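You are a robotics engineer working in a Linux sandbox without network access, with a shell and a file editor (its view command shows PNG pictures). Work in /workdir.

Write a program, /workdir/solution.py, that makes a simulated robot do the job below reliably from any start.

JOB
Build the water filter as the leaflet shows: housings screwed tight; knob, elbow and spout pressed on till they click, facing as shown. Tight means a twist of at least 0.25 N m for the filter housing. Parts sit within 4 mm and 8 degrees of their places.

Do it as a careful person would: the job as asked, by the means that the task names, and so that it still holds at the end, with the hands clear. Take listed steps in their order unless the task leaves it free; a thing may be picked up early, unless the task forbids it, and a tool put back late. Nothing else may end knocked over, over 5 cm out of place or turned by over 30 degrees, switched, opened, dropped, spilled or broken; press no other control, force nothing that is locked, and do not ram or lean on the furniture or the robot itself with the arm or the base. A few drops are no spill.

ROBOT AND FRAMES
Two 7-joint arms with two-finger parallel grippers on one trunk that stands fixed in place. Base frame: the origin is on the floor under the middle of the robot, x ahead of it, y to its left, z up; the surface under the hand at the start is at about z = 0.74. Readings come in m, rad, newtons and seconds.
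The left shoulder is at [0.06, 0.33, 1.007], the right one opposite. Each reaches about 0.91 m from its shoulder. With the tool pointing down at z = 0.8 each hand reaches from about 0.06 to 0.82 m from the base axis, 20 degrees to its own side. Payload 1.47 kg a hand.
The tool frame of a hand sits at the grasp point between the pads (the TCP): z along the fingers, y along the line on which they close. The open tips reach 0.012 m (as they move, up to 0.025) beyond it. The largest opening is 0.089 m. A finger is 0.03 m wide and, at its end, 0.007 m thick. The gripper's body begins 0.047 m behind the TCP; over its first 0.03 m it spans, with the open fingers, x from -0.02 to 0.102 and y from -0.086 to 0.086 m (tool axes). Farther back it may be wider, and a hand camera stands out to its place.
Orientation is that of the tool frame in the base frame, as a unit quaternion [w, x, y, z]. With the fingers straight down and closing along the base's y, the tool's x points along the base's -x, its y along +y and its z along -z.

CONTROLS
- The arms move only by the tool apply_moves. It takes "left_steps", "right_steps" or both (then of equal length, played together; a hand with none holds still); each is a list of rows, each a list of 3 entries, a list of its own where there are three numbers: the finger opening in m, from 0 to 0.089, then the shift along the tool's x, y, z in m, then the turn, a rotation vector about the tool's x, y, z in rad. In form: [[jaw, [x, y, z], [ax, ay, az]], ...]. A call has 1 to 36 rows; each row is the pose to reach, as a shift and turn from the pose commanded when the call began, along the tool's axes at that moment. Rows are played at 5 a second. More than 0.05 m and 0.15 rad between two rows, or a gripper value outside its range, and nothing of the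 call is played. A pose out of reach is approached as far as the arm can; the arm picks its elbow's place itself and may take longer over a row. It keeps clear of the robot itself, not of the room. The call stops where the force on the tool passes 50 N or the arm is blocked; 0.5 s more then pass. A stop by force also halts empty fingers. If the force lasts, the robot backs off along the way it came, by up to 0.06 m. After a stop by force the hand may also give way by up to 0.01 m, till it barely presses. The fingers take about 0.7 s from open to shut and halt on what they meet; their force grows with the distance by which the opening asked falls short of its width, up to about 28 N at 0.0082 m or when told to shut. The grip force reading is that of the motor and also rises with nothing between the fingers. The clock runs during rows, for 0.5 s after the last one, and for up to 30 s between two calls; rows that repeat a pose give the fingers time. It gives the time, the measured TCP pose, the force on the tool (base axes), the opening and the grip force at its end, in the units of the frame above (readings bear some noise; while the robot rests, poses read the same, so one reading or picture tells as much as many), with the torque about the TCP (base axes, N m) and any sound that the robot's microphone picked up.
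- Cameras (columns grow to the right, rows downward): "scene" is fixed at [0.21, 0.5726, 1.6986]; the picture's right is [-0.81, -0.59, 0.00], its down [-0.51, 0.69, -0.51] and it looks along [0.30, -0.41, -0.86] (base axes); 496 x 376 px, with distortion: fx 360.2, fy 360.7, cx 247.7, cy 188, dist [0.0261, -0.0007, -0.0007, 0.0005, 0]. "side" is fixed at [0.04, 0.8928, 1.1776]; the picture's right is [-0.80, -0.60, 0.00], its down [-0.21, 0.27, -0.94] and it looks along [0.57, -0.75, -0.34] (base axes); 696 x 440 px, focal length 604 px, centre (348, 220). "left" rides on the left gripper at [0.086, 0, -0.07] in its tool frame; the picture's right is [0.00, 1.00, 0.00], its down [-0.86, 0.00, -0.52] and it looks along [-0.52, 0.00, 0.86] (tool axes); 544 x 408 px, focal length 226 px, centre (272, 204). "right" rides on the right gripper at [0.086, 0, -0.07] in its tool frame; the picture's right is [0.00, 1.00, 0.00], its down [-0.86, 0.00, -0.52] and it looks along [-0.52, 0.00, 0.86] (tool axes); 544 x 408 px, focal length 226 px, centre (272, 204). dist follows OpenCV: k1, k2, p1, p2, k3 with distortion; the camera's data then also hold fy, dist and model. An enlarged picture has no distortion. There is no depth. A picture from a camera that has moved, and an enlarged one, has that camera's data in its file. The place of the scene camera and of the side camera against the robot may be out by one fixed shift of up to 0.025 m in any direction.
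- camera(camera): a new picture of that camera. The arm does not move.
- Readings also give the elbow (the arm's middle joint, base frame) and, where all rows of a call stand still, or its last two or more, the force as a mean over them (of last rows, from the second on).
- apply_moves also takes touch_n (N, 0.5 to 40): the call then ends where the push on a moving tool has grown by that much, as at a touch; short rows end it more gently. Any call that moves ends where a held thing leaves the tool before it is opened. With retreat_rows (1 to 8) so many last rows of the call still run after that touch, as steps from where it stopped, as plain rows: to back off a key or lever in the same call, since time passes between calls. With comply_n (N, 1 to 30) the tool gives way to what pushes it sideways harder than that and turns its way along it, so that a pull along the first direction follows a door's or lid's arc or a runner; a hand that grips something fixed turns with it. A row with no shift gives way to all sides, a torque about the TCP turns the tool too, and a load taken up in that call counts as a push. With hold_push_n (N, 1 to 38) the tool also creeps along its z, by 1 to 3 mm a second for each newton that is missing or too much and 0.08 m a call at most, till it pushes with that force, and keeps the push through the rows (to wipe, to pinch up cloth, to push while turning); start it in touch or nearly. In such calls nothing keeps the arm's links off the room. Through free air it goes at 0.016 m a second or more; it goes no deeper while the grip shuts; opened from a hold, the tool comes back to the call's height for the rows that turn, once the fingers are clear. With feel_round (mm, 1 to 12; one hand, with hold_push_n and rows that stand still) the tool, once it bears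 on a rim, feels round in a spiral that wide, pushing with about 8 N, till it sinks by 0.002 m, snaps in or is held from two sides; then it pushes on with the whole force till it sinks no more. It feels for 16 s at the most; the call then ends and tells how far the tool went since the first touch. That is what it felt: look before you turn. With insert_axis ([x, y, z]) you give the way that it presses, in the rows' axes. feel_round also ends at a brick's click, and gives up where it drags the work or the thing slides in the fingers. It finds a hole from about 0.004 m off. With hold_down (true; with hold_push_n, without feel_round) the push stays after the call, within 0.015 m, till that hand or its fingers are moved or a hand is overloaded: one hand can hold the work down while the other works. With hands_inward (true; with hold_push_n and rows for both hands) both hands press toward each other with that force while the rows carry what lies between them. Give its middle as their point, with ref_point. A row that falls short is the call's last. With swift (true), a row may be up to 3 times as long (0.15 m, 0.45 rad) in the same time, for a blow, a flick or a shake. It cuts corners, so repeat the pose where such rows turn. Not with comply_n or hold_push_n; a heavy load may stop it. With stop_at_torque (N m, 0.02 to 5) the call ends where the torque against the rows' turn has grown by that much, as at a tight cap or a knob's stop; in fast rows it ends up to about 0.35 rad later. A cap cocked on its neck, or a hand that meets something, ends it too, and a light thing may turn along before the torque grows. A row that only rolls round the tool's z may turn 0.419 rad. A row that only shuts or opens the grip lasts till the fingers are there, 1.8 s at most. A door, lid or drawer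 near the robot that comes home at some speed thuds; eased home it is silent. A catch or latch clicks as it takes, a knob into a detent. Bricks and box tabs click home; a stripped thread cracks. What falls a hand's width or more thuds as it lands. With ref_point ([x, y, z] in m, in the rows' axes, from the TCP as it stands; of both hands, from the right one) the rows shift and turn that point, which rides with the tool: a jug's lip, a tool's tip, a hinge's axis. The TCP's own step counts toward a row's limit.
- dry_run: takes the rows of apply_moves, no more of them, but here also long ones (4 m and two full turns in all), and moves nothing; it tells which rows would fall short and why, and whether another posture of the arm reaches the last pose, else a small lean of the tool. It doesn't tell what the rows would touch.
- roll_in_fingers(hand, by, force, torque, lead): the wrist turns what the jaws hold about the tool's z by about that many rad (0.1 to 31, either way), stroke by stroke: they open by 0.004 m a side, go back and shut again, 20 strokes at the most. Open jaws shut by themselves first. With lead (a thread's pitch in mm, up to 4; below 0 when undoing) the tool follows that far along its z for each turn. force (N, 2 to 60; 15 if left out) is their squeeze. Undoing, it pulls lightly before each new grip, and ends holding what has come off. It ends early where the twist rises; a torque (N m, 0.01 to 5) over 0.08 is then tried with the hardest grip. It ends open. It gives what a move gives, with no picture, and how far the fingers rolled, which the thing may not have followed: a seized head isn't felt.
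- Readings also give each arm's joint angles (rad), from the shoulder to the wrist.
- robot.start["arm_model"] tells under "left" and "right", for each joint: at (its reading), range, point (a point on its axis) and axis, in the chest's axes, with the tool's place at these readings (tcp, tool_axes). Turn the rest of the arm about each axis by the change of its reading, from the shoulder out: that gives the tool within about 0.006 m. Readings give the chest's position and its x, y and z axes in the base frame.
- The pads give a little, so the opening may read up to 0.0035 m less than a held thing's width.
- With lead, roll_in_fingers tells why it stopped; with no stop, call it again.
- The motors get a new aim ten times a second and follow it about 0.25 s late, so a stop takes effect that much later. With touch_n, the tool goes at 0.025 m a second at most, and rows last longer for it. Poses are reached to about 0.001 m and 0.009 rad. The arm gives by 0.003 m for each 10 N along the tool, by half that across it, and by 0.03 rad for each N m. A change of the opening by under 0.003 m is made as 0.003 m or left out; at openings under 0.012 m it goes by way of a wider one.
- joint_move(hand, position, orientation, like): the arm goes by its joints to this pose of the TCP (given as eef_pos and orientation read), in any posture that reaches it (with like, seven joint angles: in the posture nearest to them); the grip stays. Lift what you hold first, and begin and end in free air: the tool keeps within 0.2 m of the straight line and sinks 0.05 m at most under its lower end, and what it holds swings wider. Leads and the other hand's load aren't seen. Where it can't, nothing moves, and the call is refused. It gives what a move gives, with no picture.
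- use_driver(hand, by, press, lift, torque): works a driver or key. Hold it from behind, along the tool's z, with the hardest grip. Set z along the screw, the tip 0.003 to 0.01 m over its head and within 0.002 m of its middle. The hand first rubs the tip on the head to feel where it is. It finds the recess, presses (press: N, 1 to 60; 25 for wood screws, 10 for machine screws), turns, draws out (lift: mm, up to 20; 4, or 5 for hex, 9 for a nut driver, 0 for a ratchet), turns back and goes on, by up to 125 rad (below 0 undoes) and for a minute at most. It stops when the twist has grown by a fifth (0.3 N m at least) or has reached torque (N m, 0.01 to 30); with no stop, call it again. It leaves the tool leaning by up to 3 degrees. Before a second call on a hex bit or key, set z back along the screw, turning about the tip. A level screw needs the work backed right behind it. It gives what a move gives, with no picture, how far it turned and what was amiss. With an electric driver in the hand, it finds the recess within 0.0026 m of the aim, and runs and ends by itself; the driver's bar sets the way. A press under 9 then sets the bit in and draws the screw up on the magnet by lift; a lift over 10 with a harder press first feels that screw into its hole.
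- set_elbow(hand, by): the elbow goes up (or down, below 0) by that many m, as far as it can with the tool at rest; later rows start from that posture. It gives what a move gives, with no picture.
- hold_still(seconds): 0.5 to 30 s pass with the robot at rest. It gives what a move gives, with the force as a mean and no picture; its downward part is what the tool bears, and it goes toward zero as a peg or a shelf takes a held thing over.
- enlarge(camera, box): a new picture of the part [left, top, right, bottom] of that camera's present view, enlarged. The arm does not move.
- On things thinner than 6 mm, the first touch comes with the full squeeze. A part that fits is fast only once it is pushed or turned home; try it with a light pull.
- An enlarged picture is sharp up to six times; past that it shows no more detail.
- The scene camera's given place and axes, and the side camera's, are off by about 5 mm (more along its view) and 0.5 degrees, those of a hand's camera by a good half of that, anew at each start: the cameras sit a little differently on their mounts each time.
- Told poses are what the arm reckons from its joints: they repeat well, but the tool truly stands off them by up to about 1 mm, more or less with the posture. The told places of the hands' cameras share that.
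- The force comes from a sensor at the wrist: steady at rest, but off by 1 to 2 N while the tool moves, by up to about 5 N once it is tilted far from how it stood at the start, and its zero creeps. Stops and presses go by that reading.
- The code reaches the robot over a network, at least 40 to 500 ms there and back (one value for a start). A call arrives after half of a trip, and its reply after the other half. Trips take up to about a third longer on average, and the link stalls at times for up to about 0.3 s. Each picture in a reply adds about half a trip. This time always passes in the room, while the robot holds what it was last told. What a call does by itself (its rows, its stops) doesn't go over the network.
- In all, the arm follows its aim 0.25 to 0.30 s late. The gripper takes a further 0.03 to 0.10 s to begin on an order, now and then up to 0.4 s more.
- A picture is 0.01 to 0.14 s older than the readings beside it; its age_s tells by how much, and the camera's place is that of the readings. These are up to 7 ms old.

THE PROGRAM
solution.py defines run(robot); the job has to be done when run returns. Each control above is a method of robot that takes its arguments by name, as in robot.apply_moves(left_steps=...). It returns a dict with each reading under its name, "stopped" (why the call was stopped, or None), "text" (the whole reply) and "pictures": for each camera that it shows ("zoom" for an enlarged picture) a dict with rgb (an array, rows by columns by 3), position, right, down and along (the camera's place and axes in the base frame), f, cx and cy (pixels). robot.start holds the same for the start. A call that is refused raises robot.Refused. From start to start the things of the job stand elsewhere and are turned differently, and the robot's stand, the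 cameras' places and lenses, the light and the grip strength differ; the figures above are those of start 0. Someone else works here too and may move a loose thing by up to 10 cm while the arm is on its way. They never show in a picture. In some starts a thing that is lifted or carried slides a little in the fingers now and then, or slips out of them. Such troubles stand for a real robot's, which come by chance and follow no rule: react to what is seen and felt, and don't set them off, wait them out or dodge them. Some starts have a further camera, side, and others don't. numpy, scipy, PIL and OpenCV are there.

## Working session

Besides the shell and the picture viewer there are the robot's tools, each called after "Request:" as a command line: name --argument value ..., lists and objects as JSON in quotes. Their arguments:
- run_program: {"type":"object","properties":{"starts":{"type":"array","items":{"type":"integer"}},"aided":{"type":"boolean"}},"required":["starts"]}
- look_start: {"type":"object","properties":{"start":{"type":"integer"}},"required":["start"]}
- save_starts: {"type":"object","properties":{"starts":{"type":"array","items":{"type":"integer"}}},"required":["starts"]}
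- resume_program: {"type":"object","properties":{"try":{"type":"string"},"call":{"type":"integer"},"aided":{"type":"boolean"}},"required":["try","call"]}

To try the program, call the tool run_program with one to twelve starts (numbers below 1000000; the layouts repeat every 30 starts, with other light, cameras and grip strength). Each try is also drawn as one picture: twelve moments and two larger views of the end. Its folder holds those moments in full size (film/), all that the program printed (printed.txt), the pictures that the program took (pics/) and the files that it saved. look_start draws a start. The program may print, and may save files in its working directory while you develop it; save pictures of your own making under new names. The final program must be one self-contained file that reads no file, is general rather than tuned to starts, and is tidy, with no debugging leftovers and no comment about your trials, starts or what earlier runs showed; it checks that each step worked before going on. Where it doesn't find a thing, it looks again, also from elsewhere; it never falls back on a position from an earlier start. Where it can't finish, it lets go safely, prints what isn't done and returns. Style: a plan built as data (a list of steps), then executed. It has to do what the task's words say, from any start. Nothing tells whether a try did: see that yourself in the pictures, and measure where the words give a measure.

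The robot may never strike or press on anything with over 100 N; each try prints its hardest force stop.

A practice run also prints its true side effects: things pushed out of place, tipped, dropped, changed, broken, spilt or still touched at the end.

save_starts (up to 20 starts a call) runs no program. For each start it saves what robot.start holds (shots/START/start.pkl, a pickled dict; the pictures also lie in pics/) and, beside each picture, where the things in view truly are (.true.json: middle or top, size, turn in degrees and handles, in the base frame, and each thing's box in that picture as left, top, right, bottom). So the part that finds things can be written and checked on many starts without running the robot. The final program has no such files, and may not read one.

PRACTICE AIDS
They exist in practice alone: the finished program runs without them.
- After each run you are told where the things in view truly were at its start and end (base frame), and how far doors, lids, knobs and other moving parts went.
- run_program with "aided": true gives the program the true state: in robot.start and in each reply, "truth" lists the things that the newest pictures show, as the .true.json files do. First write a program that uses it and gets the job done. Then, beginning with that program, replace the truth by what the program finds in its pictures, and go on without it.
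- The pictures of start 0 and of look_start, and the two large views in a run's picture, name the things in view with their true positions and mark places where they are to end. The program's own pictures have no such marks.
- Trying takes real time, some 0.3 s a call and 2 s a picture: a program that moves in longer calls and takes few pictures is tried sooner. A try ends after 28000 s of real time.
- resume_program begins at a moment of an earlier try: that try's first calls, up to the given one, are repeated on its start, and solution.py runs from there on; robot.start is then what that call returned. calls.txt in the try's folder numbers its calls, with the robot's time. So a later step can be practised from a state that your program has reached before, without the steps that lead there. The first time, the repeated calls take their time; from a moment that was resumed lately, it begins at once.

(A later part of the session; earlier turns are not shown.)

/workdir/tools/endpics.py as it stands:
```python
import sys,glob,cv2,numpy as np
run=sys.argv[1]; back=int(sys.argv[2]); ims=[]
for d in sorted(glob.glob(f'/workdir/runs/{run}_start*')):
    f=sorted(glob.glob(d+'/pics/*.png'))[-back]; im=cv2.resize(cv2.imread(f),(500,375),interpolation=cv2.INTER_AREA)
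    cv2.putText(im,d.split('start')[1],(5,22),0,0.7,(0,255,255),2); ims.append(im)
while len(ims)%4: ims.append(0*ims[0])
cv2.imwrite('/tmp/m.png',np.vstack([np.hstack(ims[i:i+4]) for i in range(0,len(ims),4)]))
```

Request:
run_program --starts '[431,435,438,440,441,447,449,446,448,425,424,429]'

```text
start 431: the program ran to its end; ended at 1734 s after 848 calls; force stops 0; side effects: none; picture: runs/032_start431/film.png
truly, at the start (base frame, m): sealing ring middle [0.704, 0.147, 0.762], turned -79.0 degrees; white cartridge middle [0.558, 0.538, 0.777], turned 168.0 degrees; end plug middle [0.743, 0.349, 0.749], turned -159.0 degrees; sealing ring middle [0.719, 0.063, 0.762], turned -79.0 degrees; black cartridge middle [0.668, 0.469, 0.777], turned 77.0 degrees; end plug middle [0.392, 0.239, 0.749], turned 85.0 degrees; sealing ring middle [0.735, -0.02, 0.762], turned -79.0 degrees; blue cartridge middle [0.518, 0.366, 0.777], turned -77.0 degrees; end plug middle [0.382, 0.45, 0.749], turned 86.0 degrees; drip cup middle [0.655, 0.314, 0.75], turned 162.0 degrees; drip grate middle [0.808, 0.446, 0.747], turned 12.0 degrees; filter housing middle [0.398, 0.01, 0.767], turned -6.0 degrees; filter housing middle [0.396, -0.175, 0.767], turned 157.0 degrees; filter housing middle [0.503, -0.416, 0.767], turned 94.0 degrees; tap knob middle [0.606, -0.288, 0.749], turned 48.0 degrees; inlet elbow middle [0.538, -0.097, 0.748], turned -65.0 degrees
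truly, at the end (base frame, m): sealing ring middle [0.59, 0.221, 0.774], turned 178.0 degrees; white cartridge middle [0.589, 0.221, 0.809], turned 137.0 degrees; end plug middle [0.589, 0.051, 0.847], turned 171.0 degrees; sealing ring middle [0.59, 0.135, 0.774], turned 145.0 degrees; black cartridge middle [0.589, 0.136, 0.809], turned 47.0 degrees; end plug middle [0.589, 0.221, 0.847], turned 86.0 degrees; sealing ring middle [0.59, 0.051, 0.774], turned -1.0 degrees; blue cartridge middle [0.589, 0.051, 0.809], turned -106.0 degrees; end plug middle [0.589, 0.135, 0.847], turned 56.0 degrees; drip cup middle [0.529, -0.029, 0.782], turned 118.0 degrees; drip grate middle [0.53, -0.029, 0.793], turned 12.0 degrees; filter housing middle [0.59, 0.051, 0.825], turned -142.0 degrees; filter housing middle [0.59, 0.136, 0.825], turned -125.0 degrees; filter housing middle [0.59, 0.221, 0.825], turned -126.0 degrees; tap knob middle [0.519, 0.051, 0.786], turned 92.0 degrees; inlet elbow middle [0.519, 0.246, 0.795], turned -90.0 degrees
The water filter is built.

start 435: the program ran to its end; ended at 1733 s after 848 calls; force stops 0; side effects: none; picture: runs/032_start435/film.png
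truly, at the start (base frame, m): sealing ring middle [0.76, 0.32, 0.762], turned -85.0 degrees; white cartridge middle [0.453, 0.348, 0.777], turned 20.0 degrees; end plug middle [0.447, 0.22, 0.749], turned -28.0 degrees; sealing ring middle [0.767, 0.235, 0.762], turned -85.0 degrees; black cartridge middle [0.661, 0.402, 0.777], turned 169.0 degrees; end plug middle [0.663, 0.472, 0.749], turned -50.0 degrees; sealing ring middle [0.775, 0.15, 0.762], turned -85.0 degrees; blue cartridge middle [0.528, 0.453, 0.777], turned 59.0 degrees; end plug middle [0.559, 0.591, 0.749], turned 71.0 degrees; drip cup middle [0.734, 0.435, 0.75], turned -105.0 degrees; drip grate middle [0.686, 0.556, 0.747], turned 174.0 degrees; filter housing middle [0.402, -0.026, 0.767], turned -38.0 degrees; filter housing middle [0.541, -0.166, 0.767], turned 8.0 degrees; filter housing middle [0.414, -0.178, 0.767], turned -74.0 degrees; tap knob middle [0.729, 0.015, 0.749], turned 118.0 degrees; inlet elbow middle [0.638, -0.125, 0.748], turned 95.0 degrees
truly, at the end (base frame, m): sealing ring middle [0.638, 0.27, 0.774], turned -14.0 degrees; white cartridge middle [0.639, 0.269, 0.809], turned 6.0 degrees; end plug middle [0.638, 0.269, 0.847], turned -28.0 degrees; sealing ring middle [0.64, 0.184, 0.774], turned -161.0 degrees; black cartridge middle [0.639, 0.184, 0.809], turned 154.0 degrees; end plug middle [0.639, 0.184, 0.847], turned -81.0 degrees; sealing ring middle [0.64, 0.1, 0.774], turned -147.0 degrees; blue cartridge middle [0.639, 0.099, 0.809], turned 14.0 degrees; end plug middle [0.639, 0.099, 0.847], turned 12.0 degrees; drip cup middle [0.579, 0.019, 0.782], turned -135.0 degrees; drip grate middle [0.579, 0.018, 0.793], turned 130.0 degrees; filter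 housing middle [0.639, 0.27, 0.825], turned -127.0 degrees; filter housing middle [0.639, 0.1, 0.825], turned -142.0 degrees; filter housing middle [0.639, 0.185, 0.825], turned -126.0 degrees; tap knob middle [0.568, 0.099, 0.786], turned 133.0 degrees; inlet elbow middle [0.568, 0.295, 0.795], turned -90.0 degrees
The water filter is built.

start 438: the program ran to its end; ended at 1924 s after 900 calls; force stops 0; side effects: none; picture: runs/032_start438/film.png
truly, at the start (base frame, m): sealing ring middle [0.695, 0.115, 0.762], turned -86.0 degrees; white cartridge middle [0.535, 0.366, 0.777], turned -63.0 degrees; end plug middle [0.556, 0.266, 0.749], turned 65.0 degrees; sealing ring middle [0.701, 0.03, 0.762], turned -86.0 degrees; black cartridge middle [0.413, 0.433, 0.777], turned 99.0 degrees; end plug middle [0.595, 0.366, 0.749], turned 0.0 degrees; sealing ring middle [0.708, -0.054, 0.762], turned -86.0 degrees; blue cartridge middle [0.567, 0.511, 0.777], turned -179.0 degrees; end plug middle [0.656, 0.307, 0.749], turned -176.0 degrees; drip cup middle [0.707, 0.224, 0.75], turned -36.0 degrees; drip grate middle [0.325, 0.201, 0.747], turned 96.0 degrees; filter housing middle [0.335, -0.054, 0.767], turned 111.0 degrees; filter housing middle [0.447, -0.212, 0.767], turned 0.0 degrees; filter housing middle [0.728, -0.373, 0.767], turned 26.0 degrees; tap knob middle [0.759, -0.144, 0.749], turned 102.0 degrees; inlet elbow middle [0.423, -0.037, 0.748], turned 87.0 degrees
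truly, at the end (base frame, m): sealing ring middle [0.59, 0.17, 0.774], turned -12.0 degrees; white cartridge middle [0.59, 0.17, 0.809], turned -77.0 degrees; end plug middle [0.591, 0.17, 0.847], turned 65.0 degrees; sealing ring middle [0.589, 0.085, 0.774], turned 174.0 degrees; black cartridge middle [0.59, 0.084, 0.809], turned 54.0 degrees; end plug middle [0.589, -0.001, 0.847], turned -31.0 degrees; sealing ring middle [0.589, -0.001, 0.774], turned -138.0 degrees; blue cartridge middle [0.59, -0.001, 0.809], turned 136.0 degrees; end plug middle [0.59, 0.084, 0.847], turned 153.0 degrees; drip cup middle [0.528, -0.08, 0.782], turned -51.0 degrees; drip grate middle [0.528, -0.08, 0.793], turned -24.0 degrees; filter housing middle [0.59, 0.17, 0.825], turned -126.0 degrees; filter housing middle [0.59, 0.085, 0.825], turned -116.0 degrees; filter housing middle [0.589, 0.0, 0.825], turned 176.0 degrees; tap knob middle [0.518, 0.0, 0.786], turned 27.0 degrees; inlet elbow middle [0.519, 0.195, 0.795], turned -91.0 degrees
housing screwed onto the right neck: the filter housing is not where it was
spout pressed into the outlet: the spout faces the wrong way
The water filter is built.

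start 440: the program ran to its end; ended at 4633 s after 1766 calls; force stops 1, the hardest at 50 N; side effects: wf plug2 on the floor; picture: runs/032_start440/film.png
truly, at the start (base frame, m): sealing ring middle [0.691, 0.117, 0.762], turned -89.0 degrees; white cartridge middle [0.405, 0.346, 0.777], turned 107.0 degrees; end plug middle [0.721, 0.459, 0.749], turned 38.0 degrees; sealing ring middle [0.692, 0.032, 0.762], turned -89.0 degrees; black cartridge middle [0.313, 0.334, 0.777], turned -113.0 degrees; end plug middle [0.701, 0.369, 0.749], turned 127.0 degrees; sealing ring middle [0.693, -0.053, 0.762], turned -89.0 degrees; blue cartridge middle [0.486, 0.307, 0.777], turned -75.0 degrees; end plug middle [0.602, 0.474, 0.749], turned -165.0 degrees; drip cup middle [0.635, 0.289, 0.75], turned -25.0 degrees; drip grate middle [0.856, 0.403, 0.747], turned -165.0 degrees; filter housing middle [0.364, -0.274, 0.767], turned 92.0 degrees; filter housing middle [0.467, -0.337, 0.767], turned -96.0 degrees; filter housing middle [0.533, -0.195, 0.767], turned -9.0 degrees; tap knob middle [0.804, -0.303, 0.749], turned 13.0 degrees; inlet elbow middle [0.441, -0.083, 0.748], turned -125.0 degrees
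truly, at the end (base frame, m): sealing ring middle [0.591, 0.17, 0.774], turned -179.0 degrees; white cartridge middle [0.59, 0.17, 0.809], turned 92.0 degrees; end plug middle [0.59, 0.084, 0.847], turned -11.0 degrees; sealing ring middle [0.591, 0.0, 0.774], turned -32.0 degrees; black cartridge middle [0.59, 0.084, 0.809], turned 97.0 degrees; end plug middle [0.59, 0.169, 0.847], turned 112.0 degrees; sealing ring middle [0.589, 0.084, 0.774], turned -151.0 degrees; blue cartridge middle [0.59, -0.001, 0.809], turned -105.0 degrees; end plug middle [0.212, 0.181, 0.015], turned -166.0 degrees; drip cup middle [0.636, 0.29, 0.75], turned -26.0 degrees; drip grate middle [0.856, 0.403, 0.747], turned -165.0 degrees; filter housing middle [0.364, -0.274, 0.767], turned 92.0 degrees; filter housing middle [0.467, -0.337, 0.767], turned -96.0 degrees; filter housing middle [0.533, -0.195, 0.767], turned -9.0 degrees; tap knob middle [0.804, -0.303, 0.749], turned 13.0 degrees; inlet elbow middle [0.441, -0.083, 0.748], turned -125.0 degrees
black cartridge into the middle neck: the black cartridge slipped out of the fingers
plug into the black cartridge: the end plug slipped out of the fingers
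plug into the blue cartridge: the end plug did not come between the fingers
plug into the blue cartridge: the end plug lies where no hand can take it
plug into the blue cartridge: the end plug lies where no hand can take it
plug into the blue cartridge: the end plug lies where no hand can take it
plug into the blue cartridge: the end plug lies where no hand can take it
plug into the blue cartridge: the end plug lies where no hand can take it
plug into the blue cartridge: the end plug slipped out of the fingers
Not done: plug into the blue cartridge; housing screwed onto the left neck; housing screwed onto the middle neck; housing screwed onto the right neck; knob pressed onto the valve; elbow pressed into the inlet; cup into its seat; grate onto the cup; spout pressed into the outlet.

start 441: the program ran to its end; ended at 1212 s after 645 calls; force stops 0; side effects: none; picture: runs/032_start441/film.png
truly, at the start (base frame, m): sealing ring middle [0.72, 0.118, 0.762], turned -89.0 degrees; white cartridge middle [0.619, 0.421, 0.777], turned -88.0 degrees; end plug middle [0.352, 0.274, 0.749], turned 53.0 degrees; sealing ring middle [0.722, 0.033, 0.762], turned -89.0 degrees; black cartridge middle [0.525, 0.325, 0.777], turned -177.0 degrees; end plug middle [0.826, 0.259, 0.749], turned 35.0 degrees; sealing ring middle [0.723, -0.052, 0.762], turned -89.0 degrees; blue cartridge middle [0.67, 0.3, 0.777], turned -88.0 degrees; end plug middle [0.549, 0.392, 0.749], turned -94.0 degrees; drip cup middle [0.489, 0.257, 0.75], turned 89.0 degrees; drip grate middle [0.735, 0.285, 0.747], turned -99.0 degrees; filter housing middle [0.298, -0.309, 0.767], turned 110.0 degrees; filter housing middle [0.417, -0.231, 0.767], turned -89.0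 degrees; filter housing middle [0.562, -0.444, 0.767], turned 175.0 degrees; tap knob middle [0.569, -0.269, 0.749], turned 153.0 degrees; inlet elbow middle [0.72, -0.163, 0.748], turned -101.0 degrees
truly, at the end (base frame, m): sealing ring middle [0.59, 0.121, 0.774], turned -106.0 degrees; white cartridge middle [0.59, 0.12, 0.809], turned -119.0 degrees; end plug middle [0.59, 0.035, 0.847], turned 67.0 degrees; sealing ring middle [0.59, 0.034, 0.774], turned -6.0 degrees; black cartridge middle [0.59, 0.035, 0.809], turned 153.0 degrees; end plug middle [1.016, 0.438, 0.753], turned 53.0 degrees; sealing ring middle [0.591, -0.05, 0.774], turned 30.0 degrees; blue cartridge middle [0.589, -0.05, 0.809], turned -133.0 degrees; end plug middle [0.589, 0.119, 0.847], turned -124.0 degrees; drip cup middle [0.489, 0.257, 0.75], turned 89.0 degrees; drip grate middle [0.735, 0.285, 0.747], turned -99.0 degrees; filter housing middle [0.298, -0.309, 0.767], turned 110.0 degrees; filter housing middle [0.417, -0.231, 0.767], turned -89.0 degrees; filter housing middle [0.562, -0.444, 0.767], turned 175.0 degrees; tap knob middle [0.569, -0.269, 0.749], turned 153.0 degrees; inlet elbow middle [0.72, -0.163, 0.748], turned -101.0 degrees
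ring round the right neck: the sealing ring has turned in the fingers
plug into the blue cartridge: the end plug slipped out of the fingers
plug into the blue cartridge: the end plug lies where no hand can take it
plug into the blue cartridge: the end plug lies where no hand can take it
plug into the blue cartridge: the end plug lies where no hand can take it
plug into the blue cartridge: the end plug lies where no hand can take it
plug into the blue cartridge: the end plug lies where no hand can take it
plug into the blue cartridge: the end plug lies where no hand can take it
Not done: plug into the blue cartridge; housing screwed onto the left neck; housing screwed onto the middle neck; housing screwed onto the right neck; knob pressed onto the valve; elbow pressed into the inlet; cup into its seat; grate onto the cup; spout pressed into the outlet.

start 447: the program ran to its end; ended at 1553 s after 830 calls; force stops 0; side effects: none; picture: runs/032_start447/film.png
truly, at the start (base frame, m): sealing ring middle [0.712, 0.205, 0.762], turned -87.0 degrees; white cartridge middle [0.595, 0.537, 0.777], turned -102.0 degrees; end plug middle [0.352, 0.457, 0.749], turned -32.0 degrees; sealing ring middle [0.717, 0.121, 0.762], turned -87.0 degrees; black cartridge middle [0.431, 0.288, 0.777], turned -160.0 degrees; end plug middle [0.638, 0.38, 0.749], turned 141.0 degrees; sealing ring middle [0.722, 0.036, 0.762], turned -87.0 degrees; blue cartridge middle [0.479, 0.567, 0.777], turned 10.0 degrees; end plug middle [0.443, 0.41, 0.749], turned -33.0 degrees; drip cup middle [0.719, 0.331, 0.75], turned -36.0 degrees; drip grate middle [0.692, 0.483, 0.747], turned -25.0 degrees; filter housing middle [0.369, 0.033, 0.767], turned -43.0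 degrees; filter housing middle [0.606, -0.288, 0.767], turned -76.0 degrees; filter housing middle [0.759, -0.148, 0.767], turned 88.0 degrees; tap knob middle [0.42, 0.164, 0.749], turned -160.0 degrees; inlet elbow middle [0.546, -0.207, 0.748], turned -106.0 degrees
truly, at the end (base frame, m): sealing ring middle [0.588, 0.269, 0.774], turned -2.0 degrees; white cartridge middle [0.589, 0.269, 0.809], turned -133.0 degrees; end plug middle [0.587, 0.1, 0.847], turned -78.0 degrees; sealing ring middle [0.589, 0.184, 0.774], turned -179.0 degrees; black cartridge middle [0.588, 0.184, 0.809], turned -161.0 degrees; end plug middle [0.589, 0.269, 0.847], turned 110.0 degrees; sealing ring middle [0.587, 0.1, 0.774], turned -121.0 degrees; blue cartridge middle [0.587, 0.099, 0.809], turned -51.0 degrees; end plug middle [0.588, 0.184, 0.847], turned -64.0 degrees; drip cup middle [0.526, 0.02, 0.782], turned -66.0 degrees; drip grate middle [0.525, 0.019, 0.793], turned -70.0 degrees; filter housing middle [0.589, 0.269, 0.825], turned -126.0 degrees; filter housing middle [0.588, 0.184, 0.825], turned -128.0 degrees; filter housing middle [0.588, 0.099, 0.825], turned -142.0 degrees; tap knob middle [0.517, 0.1, 0.786], turned 35.0 degrees; inlet elbow middle [0.518, 0.295, 0.795], turned -91.0 degrees
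spout pressed into the outlet: the spout faces the wrong way
The water filter is built.

start 449: the program ran to its end; ended at 1647 s after 810 calls; force stops 0; side effects: none; picture: runs/032_start449/film.png
truly, at the start (base frame, m): sealing ring middle [0.734, 0.215, 0.762], turned -90.0 degrees; white cartridge middle [0.566, 0.382, 0.777], turned -54.0 degrees; end plug middle [0.725, 0.348, 0.749], turned -81.0 degrees; sealing ring middle [0.734, 0.13, 0.762], turned -90.0 degrees; black cartridge middle [0.411, 0.144, 0.777], turned -20.0 degrees; end plug middle [0.811, 0.433, 0.749], turned -69.0 degrees; sealing ring middle [0.734, 0.045, 0.762], turned -90.0 degrees; blue cartridge middle [0.338, 0.378, 0.777], turned -34.0 degrees; end plug middle [0.466, 0.416, 0.749], turned 137.0 degrees; drip cup middle [0.641, 0.537, 0.75], turned -180.0 degrees; drip grate middle [0.541, 0.313, 0.747], turned -176.0 degrees; filter housing middle [0.349, -0.083, 0.767], turned 28.0 degrees; filter housing middle [0.601, -0.394, 0.767], turned 10.0 degrees; filter housing middle [0.349, -0.225, 0.767], turned 77.0 degrees; tap knob middle [0.522, -0.117, 0.749], turned 85.0 degrees; inlet elbow middle [0.657, -0.315, 0.748], turned 11.0 degrees
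truly, at the end (base frame, m): sealing ring middle [0.587, 0.221, 0.774], turned -180.0 degrees; white cartridge middle [0.588, 0.221, 0.809], turned -69.0 degrees; end plug middle [0.588, 0.221, 0.847], turned -95.0 degrees; sealing ring middle [0.589, 0.136, 0.774], turned 168.0 degrees; black cartridge middle [0.588, 0.136, 0.809], turned -5.0 degrees; end plug middle [0.589, 0.051, 0.847], turned -37.0 degrees; sealing ring middle [0.59, 0.051, 0.774], turned 0.0 degrees; blue cartridge middle [0.589, 0.051, 0.809], turned -17.0 degrees; end plug middle [0.588, 0.135, 0.847], turned 108.0 degrees; drip cup middle [0.529, -0.03, 0.782], turned 135.0 degrees; drip grate middle [0.53, -0.03, 0.793], turned -162.0 degrees; filter housing middle [0.588, 0.135, 0.825], turned 64.0 degrees; filter housing middle [0.589, 0.05, 0.825], turned -82.0 degrees; filter housing middle [0.588, 0.22, 0.825], turned -128.0 degrees; tap knob middle [0.518, 0.05, 0.786], turned -170.0 degrees; inlet elbow middle [0.517, 0.245, 0.795], turned -90.0 degrees
elbow pressed into the inlet: the inlet elbow faces the wrong way
The water filter is built.

start 446: the program ran to its end; ended at 1854 s after 904 calls; force stops 0; side effects: none; picture: runs/032_start446/film.png
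truly, at the start (base frame, m): sealing ring middle [0.711, 0.122, 0.762], turned -91.0 degrees; white cartridge middle [0.766, 0.304, 0.777], turned 1.0 degrees; end plug middle [0.585, 0.286, 0.749], turned -142.0 degrees; sealing ring middle [0.71, 0.037, 0.762], turned -91.0 degrees; black cartridge middle [0.509, 0.457, 0.777], turned -108.0 degrees; end plug middle [0.412, 0.377, 0.749], turned 165.0 degrees; sealing ring middle [0.709, -0.048, 0.762], turned -91.0 degrees; blue cartridge middle [0.687, 0.203, 0.777], turned 34.0 degrees; end plug middle [0.479, 0.349, 0.749], turned 103.0 degrees; drip cup middle [0.368, 0.112, 0.75], turned 76.0 degrees; drip grate middle [0.677, 0.34, 0.747], turned 56.0 degrees; filter housing middle [0.522, -0.237, 0.767], turned -105.0 degrees; filter housing middle [0.413, -0.359, 0.767], turned -164.0 degrees; filter housing middle [0.686, -0.431, 0.767], turned -11.0 degrees; tap knob middle [0.448, 0.023, 0.749], turned 144.0 degrees; inlet elbow middle [0.623, -0.139, 0.748], turned 0.0 degrees
truly, at the end (base frame, m): sealing ring middle [0.589, 0.171, 0.774], turned 150.0 degrees; white cartridge middle [0.591, 0.17, 0.809], turned 31.0 degrees; end plug middle [0.591, 0.17, 0.847], turned 157.0 degrees; sealing ring middle [0.59, 0.0, 0.774], turned -30.0 degrees; black cartridge middle [0.59, 0.085, 0.809], turned -153.0 degrees; end plug middle [0.591, 0.0, 0.847], turned 135.0 degrees; sealing ring middle [0.589, 0.084, 0.774], turned -151.0 degrees; blue cartridge middle [0.59, 0.0, 0.809], turned 19.0 degrees; end plug middle [0.59, 0.085, 0.847], turned 73.0 degrees; drip cup middle [0.529, -0.08, 0.782], turned 76.0 degrees; drip grate middle [0.53, -0.08, 0.793], turned 15.0 degrees; filter housing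 middle [0.59, 0.17, 0.825], turned -52.0 degrees; filter housing middle [0.59, 0.0, 0.825], turned -82.0 degrees; filter housing middle [0.59, 0.085, 0.825], turned -161.0 degrees; tap knob middle [0.519, 0.0, 0.786], turned 173.0 degrees; inlet elbow middle [0.52, 0.195, 0.795], turned -91.0 degrees
housing screwed onto the right neck: the filter housing is not where it was
grate onto the cup: the drip grate slipped out of the fingers
The water filter is built.

start 448: the program ran to its end; ended at 1679 s after 772 calls; force stops 0; side effects: none; picture: runs/032_start448/film.png
truly, at the start (base frame, m): sealing ring middle [0.708, 0.247, 0.762], turned -86.0 degrees; white cartridge middle [0.357, 0.302, 0.777], turned 178.0 degrees; end plug middle [0.593, 0.606, 0.749], turned -74.0 degrees; sealing ring middle [0.715, 0.163, 0.762], turned -86.0 degrees; black cartridge middle [0.353, 0.361, 0.777], turned 55.0 degrees; end plug middle [0.587, 0.385, 0.749], turned 76.0 degrees; sealing ring middle [0.721, 0.078, 0.762], turned -86.0 degrees; blue cartridge middle [0.622, 0.496, 0.777], turned 10.0 degrees; end plug middle [0.684, 0.402, 0.749], turned -117.0 degrees; drip cup middle [0.415, 0.116, 0.75], turned 80.0 degrees; drip grate middle [0.513, 0.427, 0.747], turned 11.0 degrees; filter housing middle [0.352, -0.132, 0.767], turned 57.0 degrees; filter housing middle [0.609, -0.343, 0.767], turned 75.0 degrees; filter housing middle [0.342, -0.245, 0.767], turned 173.0 degrees; tap knob middle [0.532, -0.124, 0.749], turned 28.0 degrees; inlet elbow middle [0.67, -0.241, 0.759], turned -126.0 degrees
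truly, at the end (base frame, m): sealing ring middle [0.59, 0.27, 0.774], turned -180.0 degrees; white cartridge middle [0.589, 0.27, 0.809], turned -106.0 degrees; end plug middle [0.588, 0.1, 0.847], turned -134.0 degrees; sealing ring middle [0.59, 0.186, 0.774], turned 179.0 degrees; black cartridge middle [0.589, 0.185, 0.809], turned 85.0 degrees; end plug middle [0.589, 0.271, 0.847], turned 31.0 degrees; sealing ring middle [0.59, 0.1, 0.774], turned 179.0 degrees; blue cartridge middle [0.589, 0.1, 0.809], turned -35.0 degrees; end plug middle [0.589, 0.186, 0.847], turned -132.0 degrees; drip cup middle [0.528, 0.021, 0.782], turned 81.0 degrees; drip grate middle [0.527, 0.021, 0.793], turned -64.0 degrees; filter housing middle [0.59, 0.27, 0.825], turned -125.0 degrees; filter housing middle [0.589, 0.185, 0.825], turned -126.0 degrees; filter housing middle [0.589, 0.1, 0.825], turned -148.0 degrees; tap knob middle [0.518, 0.1, 0.786], turned 59.0 degrees; inlet elbow middle [0.519, 0.295, 0.795], turned -91.0 degrees
The water filter is built.

start 425: the program ran to its end; ended at 1548 s after 824 calls; force stops 0; side effects: none; picture: runs/032_start425/film.png
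truly, at the start (base frame, m): sealing ring middle [0.702, 0.243, 0.762], turned -88.0 degrees; white cartridge middle [0.583, 0.525, 0.777], turned -120.0 degrees; end plug middle [0.62, 0.354, 0.749], turned -96.0 degrees; sealing ring middle [0.705, 0.158, 0.762], turned -88.0 degrees; black cartridge middle [0.556, 0.383, 0.777], turned -89.0 degrees; end plug middle [0.517, 0.45, 0.749], turned 178.0 degrees; sealing ring middle [0.709, 0.073, 0.762], turned -88.0 degrees; blue cartridge middle [0.819, 0.44, 0.777], turned -66.0 degrees; end plug middle [0.413, 0.238, 0.749], turned 82.0 degrees; drip cup middle [0.702, 0.403, 0.75], turned 106.0 degrees; drip grate middle [0.467, 0.371, 0.747], turned -21.0 degrees; filter housing middle [0.548, -0.166, 0.767], turned -30.0 degrees; filter housing middle [0.335, -0.146, 0.767], turned -48.0 degrees; filter housing middle [0.531, -0.331, 0.767], turned 148.0 degrees; tap knob middle [0.815, -0.172, 0.749], turned 48.0 degrees; inlet elbow middle [0.412, -0.325, 0.748], turned 47.0 degrees
truly, at the end (base frame, m): sealing ring middle [0.59, 0.219, 0.774], turned 1.0 degrees; white cartridge middle [0.59, 0.22, 0.809], turned -150.0 degrees; end plug middle [0.59, 0.22, 0.847], turned -111.0 degrees; sealing ring middle [0.589, 0.136, 0.774], turned -1.0 degrees; black cartridge middle [0.589, 0.135, 0.809], turned -119.0 degrees; end plug middle [0.589, 0.05, 0.847], turned 132.0 degrees; sealing ring middle [0.589, 0.051, 0.774], turned -30.0 degrees; blue cartridge middle [0.589, 0.05, 0.809], turned -51.0 degrees; end plug middle [0.589, 0.135, 0.847], turned 67.0 degrees; drip cup middle [0.529, -0.029, 0.782], turned 77.0 degrees; drip grate middle [0.53, -0.028, 0.793], turned 83.0 degrees; filter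 housing middle [0.589, 0.05, 0.825], turned -92.0 degrees; filter housing middle [0.59, 0.22, 0.825], turned -126.0 degrees; filter housing middle [0.59, 0.135, 0.825], turned -141.0 degrees; tap knob middle [0.518, 0.05, 0.786], turned 93.0 degrees; inlet elbow middle [0.519, 0.246, 0.795], turned -91.0 degrees
spout pressed into the outlet: the spout faces the wrong way
The water filter is built.

start 424: the program ran to its end; ended at 1447 s after 780 calls; force stops 0; side effects: none; picture: runs/032_start424/film.png
truly, at the start (base frame, m): sealing ring middle [0.7, 0.034, 0.762], turned -90.0 degrees; white cartridge middle [0.773, 0.45, 0.777], turned -1.0 degrees; end plug middle [0.686, 0.26, 0.749], turned -145.0 degrees; sealing ring middle [0.7, -0.051, 0.762], turned -90.0 degrees; black cartridge middle [0.398, 0.341, 0.777], turned -147.0 degrees; end plug middle [0.644, 0.474, 0.749], turned 92.0 degrees; sealing ring middle [0.701, -0.136, 0.762], turned -90.0 degrees; blue cartridge middle [0.429, 0.071, 0.777], turned -6.0 degrees; end plug middle [0.745, 0.127, 0.749], turned 38.0 degrees; drip cup middle [0.623, 0.329, 0.75], turned -10.0 degrees; drip grate middle [0.345, 0.09, 0.747], turned 135.0 degrees; filter housing middle [0.388, -0.232, 0.767], turned -114.0 degrees; filter housing middle [0.39, -0.061, 0.767], turned -67.0 degrees; filter housing middle [0.367, -0.401, 0.767], turned 142.0 degrees; tap knob middle [0.735, -0.217, 0.749], turned -75.0 degrees; inlet elbow middle [0.592, -0.285, 0.76], turned -168.0 degrees
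truly, at the end (base frame, m): sealing ring middle [0.589, -0.05, 0.774], turned -42.0 degrees; white cartridge middle [0.59, 0.119, 0.809], turned 14.0 degrees; end plug middle [0.59, 0.119, 0.847], turned 155.0 degrees; sealing ring middle [0.59, 0.035, 0.774], turned -150.0 degrees; black cartridge middle [0.59, 0.034, 0.809], turned -178.0 degrees; end plug middle [0.59, 0.034, 0.847], turned 47.0 degrees; sealing ring middle [0.59, 0.119, 0.774], turned -137.0 degrees; blue cartridge middle [0.589, -0.051, 0.809], turned -21.0 degrees; end plug middle [0.59, -0.05, 0.847], turned 54.0 degrees; drip cup middle [0.529, -0.131, 0.782], turned -39.0 degrees; drip grate middle [0.528, -0.132, 0.793], turned 135.0 degrees; filter housing middle [0.59, 0.034, 0.825], turned 41.0 degrees; filter housing middle [0.59, 0.119, 0.825], turned -128.0 degrees; filter housing middle [0.589, -0.051, 0.825], turned -83.0 degrees; tap knob middle [0.518, -0.05, 0.786], turned -150.0 degrees; inlet elbow middle [0.519, 0.145, 0.795], turned -89.0 degrees
plug into the white cartridge: the end plug did not come between the fingers
The water filter is built.

start 429: the program ran to its end; ended at 1653 s after 855 calls; force stops 0; side effects: none; picture: runs/032_start429/film.png
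truly, at the start (base frame, m): sealing ring middle [0.722, 0.273, 0.762], turned -90.0 degrees; white cartridge middle [0.736, 0.498, 0.777], turned 92.0 degrees; end plug middle [0.433, 0.469, 0.749], turned 167.0 degrees; sealing ring middle [0.722, 0.188, 0.762], turned -90.0 degrees; black cartridge middle [0.502, 0.568, 0.777], turned -149.0 degrees; end plug middle [0.517, 0.411, 0.749], turned 72.0 degrees; sealing ring middle [0.722, 0.103, 0.762], turned -90.0 degrees; blue cartridge middle [0.841, 0.48, 0.777], turned 100.0 degrees; end plug middle [0.589, 0.394, 0.749], turned -106.0 degrees; drip cup middle [0.658, 0.47, 0.75], turned -132.0 degrees; drip grate middle [0.626, 0.553, 0.747], turned 89.0 degrees; filter housing middle [0.498, -0.121, 0.767], turned 174.0 degrees; filter housing middle [0.514, -0.294, 0.767], turned 30.0 degrees; filter housing middle [0.804, -0.165, 0.767], turned -110.0 degrees; tap knob middle [0.691, -0.31, 0.749], turned -75.0 degrees; inlet elbow middle [0.53, -0.19, 0.748], turned -86.0 degrees
truly, at the end (base frame, m): sealing ring middle [0.589, 0.269, 0.774], turned -128.0 degrees; white cartridge middle [0.589, 0.27, 0.809], turned 92.0 degrees; end plug middle [0.589, 0.1, 0.847], turned 122.0 degrees; sealing ring middle [0.59, 0.185, 0.774], turned -46.0 degrees; black cartridge middle [0.589, 0.185, 0.809], turned 165.0 degrees; end plug middle [0.589, 0.185, 0.847], turned 45.0 degrees; sealing ring middle [0.59, 0.1, 0.774], turned 149.0 degrees; blue cartridge middle [0.589, 0.1, 0.809], turned 109.0 degrees; end plug middle [0.589, 0.27, 0.847], turned -166.0 degrees; drip cup middle [0.529, 0.02, 0.782], turned -179.0 degrees; drip grate middle [0.528, 0.02, 0.793], turned 44.0 degrees; filter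 housing middle [0.589, 0.27, 0.825], turned -126.0 degrees; filter housing middle [0.59, 0.1, 0.825], turned -51.0 degrees; filter housing middle [0.589, 0.185, 0.825], turned -136.0 degrees; tap knob middle [0.519, 0.1, 0.786], turned -60.0 degrees; inlet elbow middle [0.518, 0.295, 0.795], turned -90.0 degrees
blue cartridge into the right neck: the blue cartridge does not go in
The water filter is built.
```

```bash
cd /workdir && md5sum solution.py && python3 tools/endpics.py 032 4; ls runs | tail -20
```

```text
b5817b0b2740f7b0883de5f95bf289ff  solution.py
029_start313
029_start314
029_start316
029_start323
029_start325
029_start328
030_start304
031_start328
032_start424
032_start425
032_start429
032_start431
032_start435
032_start438
032_start440
032_start441
032_start446
032_start447
032_start448
032_start449
```

View /tmp/m.png

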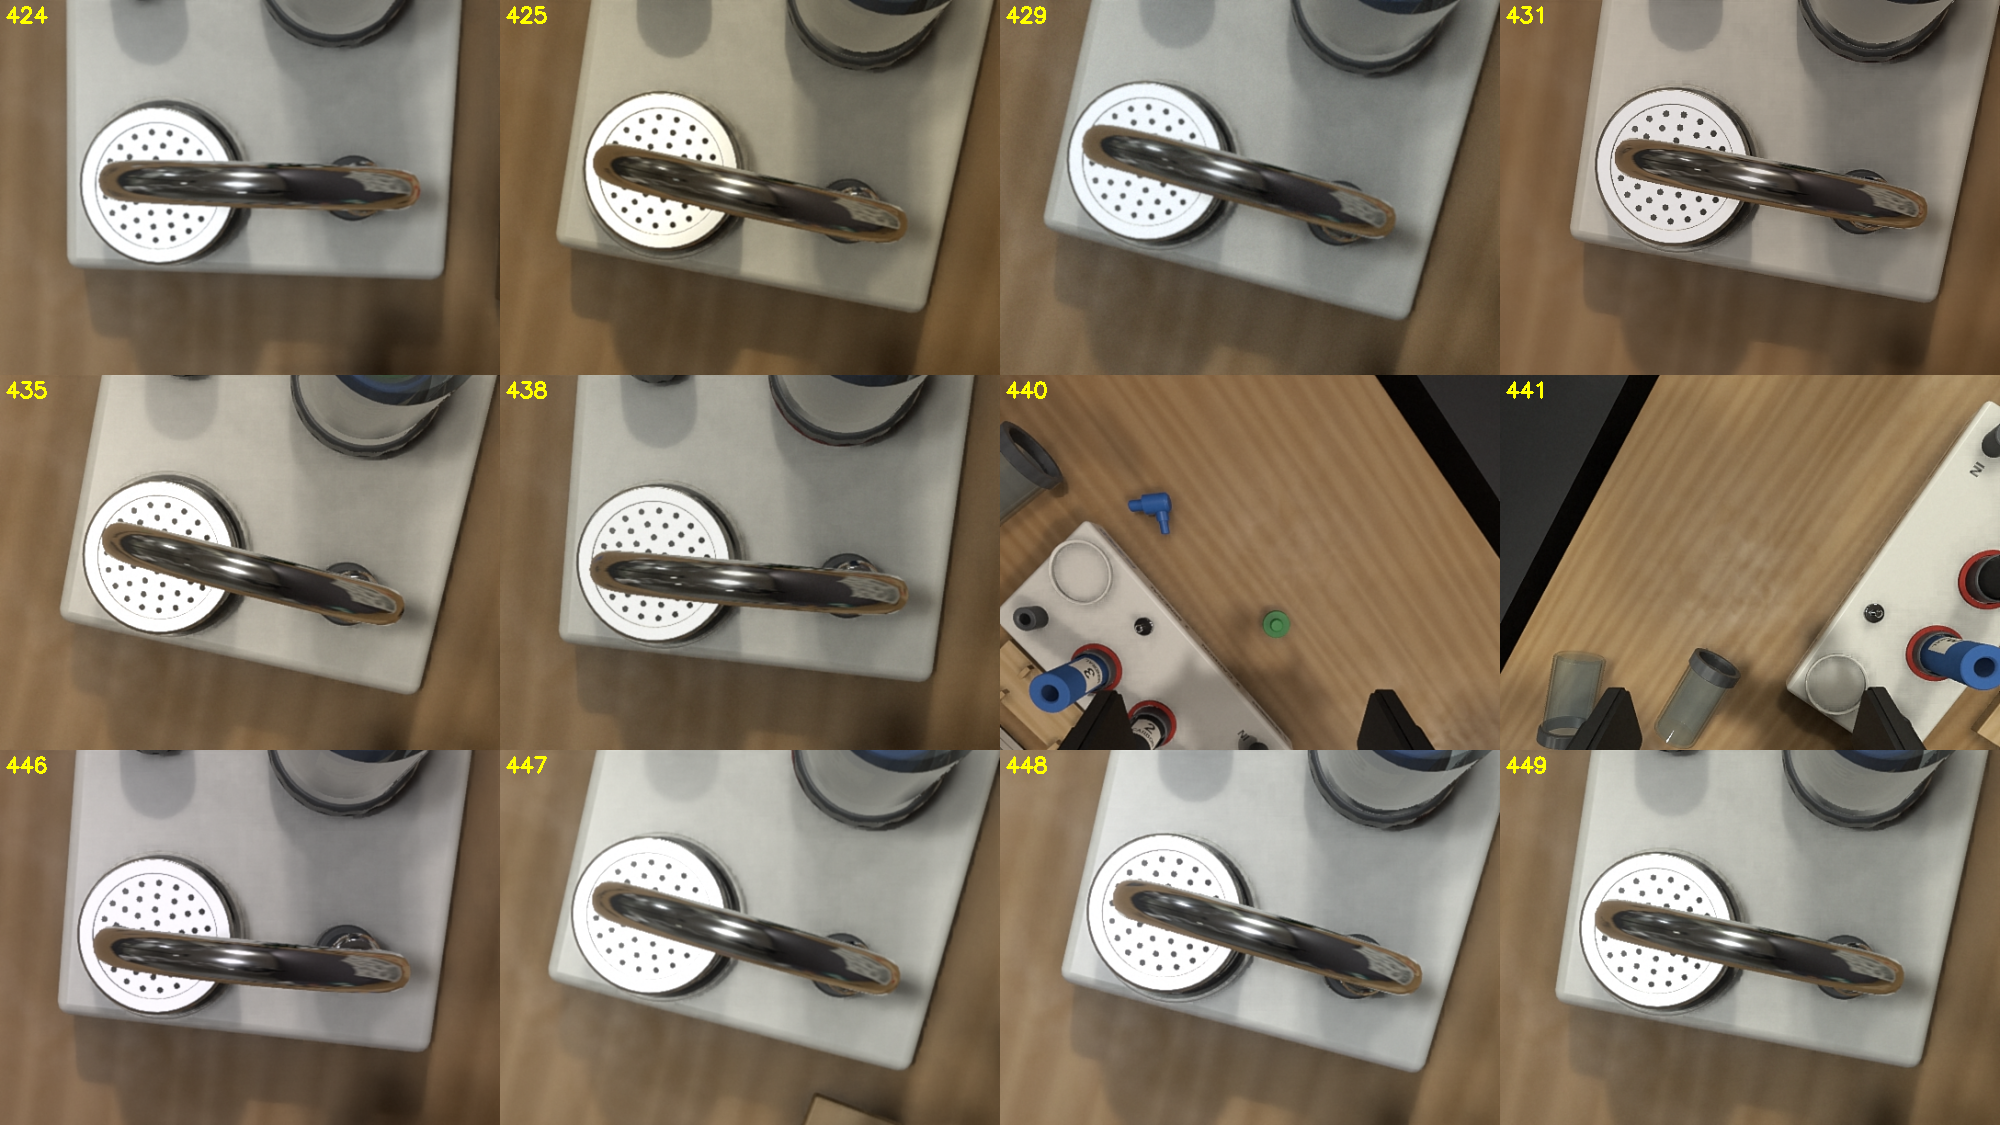

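```bash
cd /workdir && cat tools/endpics.py; cat runs/032_start440/printed.txt | head -50; echo ------; cat runs/032_start441/printed.txt | head -50
```

```text
import sys,glob,cv2,numpy as np
run=sys.argv[1]; back=int(sys.argv[2]); ims=[]
for d in sorted(glob.glob(f'/workdir/runs/{run}_start*')):
    f=sorted(glob.glob(d+'/pics/*.png'))[-back]; im=cv2.resize(cv2.imread(f),(500,375),interpolation=cv2.INTER_AREA)
    cv2.putText(im,d.split('start')[1],(5,22),0,0.7,(0,255,255),2); ims.append(im)
while len(ims)%4: ims.append(0*ims[0])
cv2.imwrite('/tmp/m.png',np.vstack([np.hstack(ims[i:i+4]) for i in range(0,len(ims),4)]))
black cartridge into the middle neck: the black cartridge slipped out of the fingers
plug into the black cartridge: the end plug slipped out of the fingers
plug into the blue cartridge: the end plug did not come between the fingers
plug into the blue cartridge: the end plug lies where no hand can take it
plug into the blue cartridge: the end plug lies where no hand can take it
plug into the blue cartridge: the end plug lies where no hand can take it
plug into the blue cartridge: the end plug lies where no hand can take it
plug into the blue cartridge: the end plug lies where no hand can take it
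plug into the blue cartridge: the end plug slipped out of the fingers
Not done: plug into the blue cartridge; housing screwed onto the left neck; housing screwed onto the middle neck; housing screwed onto the right neck; knob pressed onto the valve; elbow pressed into the inlet; cup into its seat; grate onto the cup; spout pressed into the outlet.
------
ring round the right neck: the sealing ring has turned in the fingers
plug into the blue cartridge: the end plug slipped out of the fingers
plug into the blue cartridge: the end plug lies where no hand can take it
plug into the blue cartridge: the end plug lies where no hand can take it
plug into the blue cartridge: the end plug lies where no hand can take it
plug into the blue cartridge: the end plug lies where no hand can take it
plug into the blue cartridge: the end plug lies where no hand can take it
plug into the blue cartridge: the end plug lies where no hand can take it
Not done: plug into the blue cartridge; housing screwed onto the left neck; housing screwed onto the middle neck; housing screwed onto the right neck; knob pressed onto the valve; elbow pressed into the inlet; cup into its seat; grate onto the cup; spout pressed into the outlet.
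```

```bash
cd /workdir && ls runs/032_start441 runs/032_start441/film; wc -l runs/032_start44[01]/calls.txt; tail -5 runs/032_start441/calls.txt | cut -c1-300; grep -n "def \|^class " src/70_handling.py src/80_steps.py src/60_planning.py src/50_motion.py
```

```text
runs/032_start441:
calls.txt
film
film.png
pics
printed.txt
solution.py

runs/032_start441/film:
00_0s.png
01_38s.png
02_76s.png
03_138s.png
04_196s.png
05_272s.png
06_382s.png
07_525s.png
08_755s.png
09_882s.png
10_1049s.png
11_1212s.png
 1766 runs/032_start440/calls.txt
  645 runs/032_start441/calls.txt
 2411 total
641 1185.0 s dry_run
642 1187.3 s apply_moves
643 1187.6 s enlarge
644 1209.3 s dry_run
645 1212.2 s apply_moves
src/70_handling.py:12:def hover_over(thing, T):
src/70_handling.py:16:def between_pads(kind, hold, opening):
src/70_handling.py:26:class Worker:
src/70_handling.py:29:    def __init__(self, robot):
src/70_handling.py:35:    def hand_at(self, thing):
src/70_handling.py:38:    def make_way(self, hand):
src/70_handling.py:44:    def travel(self, hand, goal, jaw=None):
src/70_handling.py:49:    def fly(self, hand, goal, jaw=None):
src/70_handling.py:60:    def park(self, hand):
src/70_handling.py:66:    def miss(self, thing, why):
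src/70_handling.py:72:    def check_hold(self, hand):
src/70_handling.py:80:    def overview(self, hand, places, height=0.41):
src/70_handling.py:87:    def calibrate(self, hand, base):
src/70_handling.py:100:    def survey(self):
src/70_handling.py:119:    def look_down_on(self, hand, thing, aside=(0, 0, 0)):
src/70_handling.py:129:    def look_all_round(self, thing, views):
src/70_handling.py:136:    def review(self, point, lost=()):
src/70_handling.py:157:    def sight_base(self):
src/70_handling.py:177:    def sight(self, thing, views, span):
src/70_handling.py:200:    def sight_held(self, hand, view):
src/70_handling.py:210:        def drooped():
src/70_handling.py:214:        def track(way):
src/70_handling.py:217:        def slid(way, swing=10):
src/70_handling.py:239:    def rehearse(self, move):
src/70_handling.py:248:    def shun(self, grip):
src/70_handling.py:252:    def approach(self, move, rehearsed):
src/70_handling.py:271:    def take(self, move):
src/70_handling.py:294:    def lift(self, hand):
src/70_handling.py:305:    def line_up(self, hand, target):
src/70_handling.py:325:    def lower(self, hand, T, depth):
src/70_handling.py:330:        def on_rim():
src/70_handling.py:348:    def settle_in(self, hand, aimed, depth):
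src/70_handling.py:361:    def put(self, hand, target):
src/70_handling.py:366:    def withdraw(self, hand, thing):
src/70_handling.py:371:    def let_go(self, hand, lands=None):
src/70_handling.py:377:    def set_down(self, hand, place):
src/70_handling.py:391:    def lay_aside(self, move):
src/70_handling.py:402:    def free_hands(self):
src/70_handling.py:409:    def recover(self):
src/80_steps.py:9:def on_neck(thing, seat):
src/80_steps.py:15:def lay_in(worker, move, seat):
src/80_steps.py:19:def best_ring_pose(views, screens, seat):
src/80_steps.py:21:    def tried(T, spread):
src/80_steps.py:31:def ring_on_neck(worker, hand, ring, seat):
src/80_steps.py:42:def stroke_down(worker, ring, seat, clear):
src/80_steps.py:46:    def tips_at(quarter, radius, height):
src/80_steps.py:63:def settle_ring(worker, hand, ring, seat):
src/80_steps.py:72:def press(hand, give):
src/80_steps.py:85:def press_with_fingertips(worker, thing):
src/80_steps.py:101:def click_in(worker, move, seat):
src/80_steps.py:117:def screw_on(worker, move, seat):
src/80_steps.py:145:def on_deck(at, height=0.0):
src/80_steps.py:171:def fetch(worker, loose, target):
src/80_steps.py:200:def check_seat(worker, thing, seat):
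src/80_steps.py:216:def build_in(worker, step):
src/80_steps.py:241:def attempt(words, action, *arguments):
src/80_steps.py:250:def run(robot):
src/80_steps.py:254:    def undone():
src/60_planning.py:16:def hand_points(millimetres):
src/60_planning.py:24:def ways_to(hand, goal):
src/60_planning.py:41:class Room:
src/60_planning.py:44:    def __init__(self, scene, but=()):
src/60_planning.py:49:    def gaps(self, points, margins):
src/60_planning.py:59:    def hand_gaps(self, T, opening, load=None):
src/60_planning.py:65:    def crowding(self, T, opening, meant=(), shut=None):
src/60_planning.py:82:    def path(self, hand, goal, opening):
src/60_planning.py:109:def grips(width, span, wanted, pitches, tips, aside=0, yaws=YAWS, slack=14, loosen=9, spin=0, corner=None):
src/60_planning.py:133:def end_grips(length, depths):
src/60_planning.py:169:def best_move(hands, thing, target, scene):
src/60_planning.py:186:    def cheapest(g):
src/60_planning.py:204:def free_spots(scene, thing, count):
src/60_planning.py:217:def find_route(hands, thing, target, scene):
src/60_planning.py:222:    def leg(start, goal):
src/60_planning.py:228:    def direct(start):
src/60_planning.py:231:    def by_way_of(stops, onward, start):
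src/60_planning.py:241:    def standing():
src/60_planning.py:246:    def standing_up(start):
src/60_planning.py:258:def route_cost(moves):
src/60_planning.py:262:def waists(thing):
src/60_planning.py:273:def pinches(thing):
src/60_planning.py:286:def way_out(hands, thing, scene):
src/50_motion.py:10:def tool_pose(position, yaw):
src/50_motion.py:15:def drawn_back(T, height):
src/50_motion.py:21:def dot(a, b):
src/50_motion.py:25:class Hand:
src/50_motion.py:31:    def __init__(self, robot, side):
src/50_motion.py:43:    def read(self, reply):
src/50_motion.py:57:    def correct_by(self, offset):
src/50_motion.py:61:    def posture(self, T):
src/50_motion.py:69:    def with_roll(self, position, z, roll):
src/50_motion.py:73:    def stretch(self, T):
src/50_motion.py:76:    def strain(self, T):
src/50_motion.py:89:    def twisted(self, limit):
src/50_motion.py:93:    def between(self, A, B, step=0.048, swing=0.145):
src/50_motion.py:109:    def steps(self, poses):
src/50_motion.py:114:    def short_row(self, poses):
src/50_motion.py:122:    def first_miss(self, stops):
src/50_motion.py:128:    def play(self, poses, **options):
src/50_motion.py:145:    def go(self, T, step=0.048, rest=0, **options):
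src/50_motion.py:148:    def go_exactly(self, T, **options):
src/50_motion.py:160:    def push(self):
src/50_motion.py:164:    def give_way(self, down=0.0):
src/50_motion.py:168:    def set_jaw(self, opening):
src/50_motion.py:172:    def lift_elbow(self):
src/50_motion.py:176:    def tool_at(self, joints):
src/50_motion.py:183:    def untwist(self):
src/50_motion.py:195:    def roll(self, angle, torque, lead):
src/50_motion.py:201:    def picture(self, box):
src/50_motion.py:205:    def wide_view(self):
src/50_motion.py:208:    def view_of(self, points, margin):
src/50_motion.py:218:    def viewpoint(self, point, height, turned, aside=(0, 0, 0)):
```

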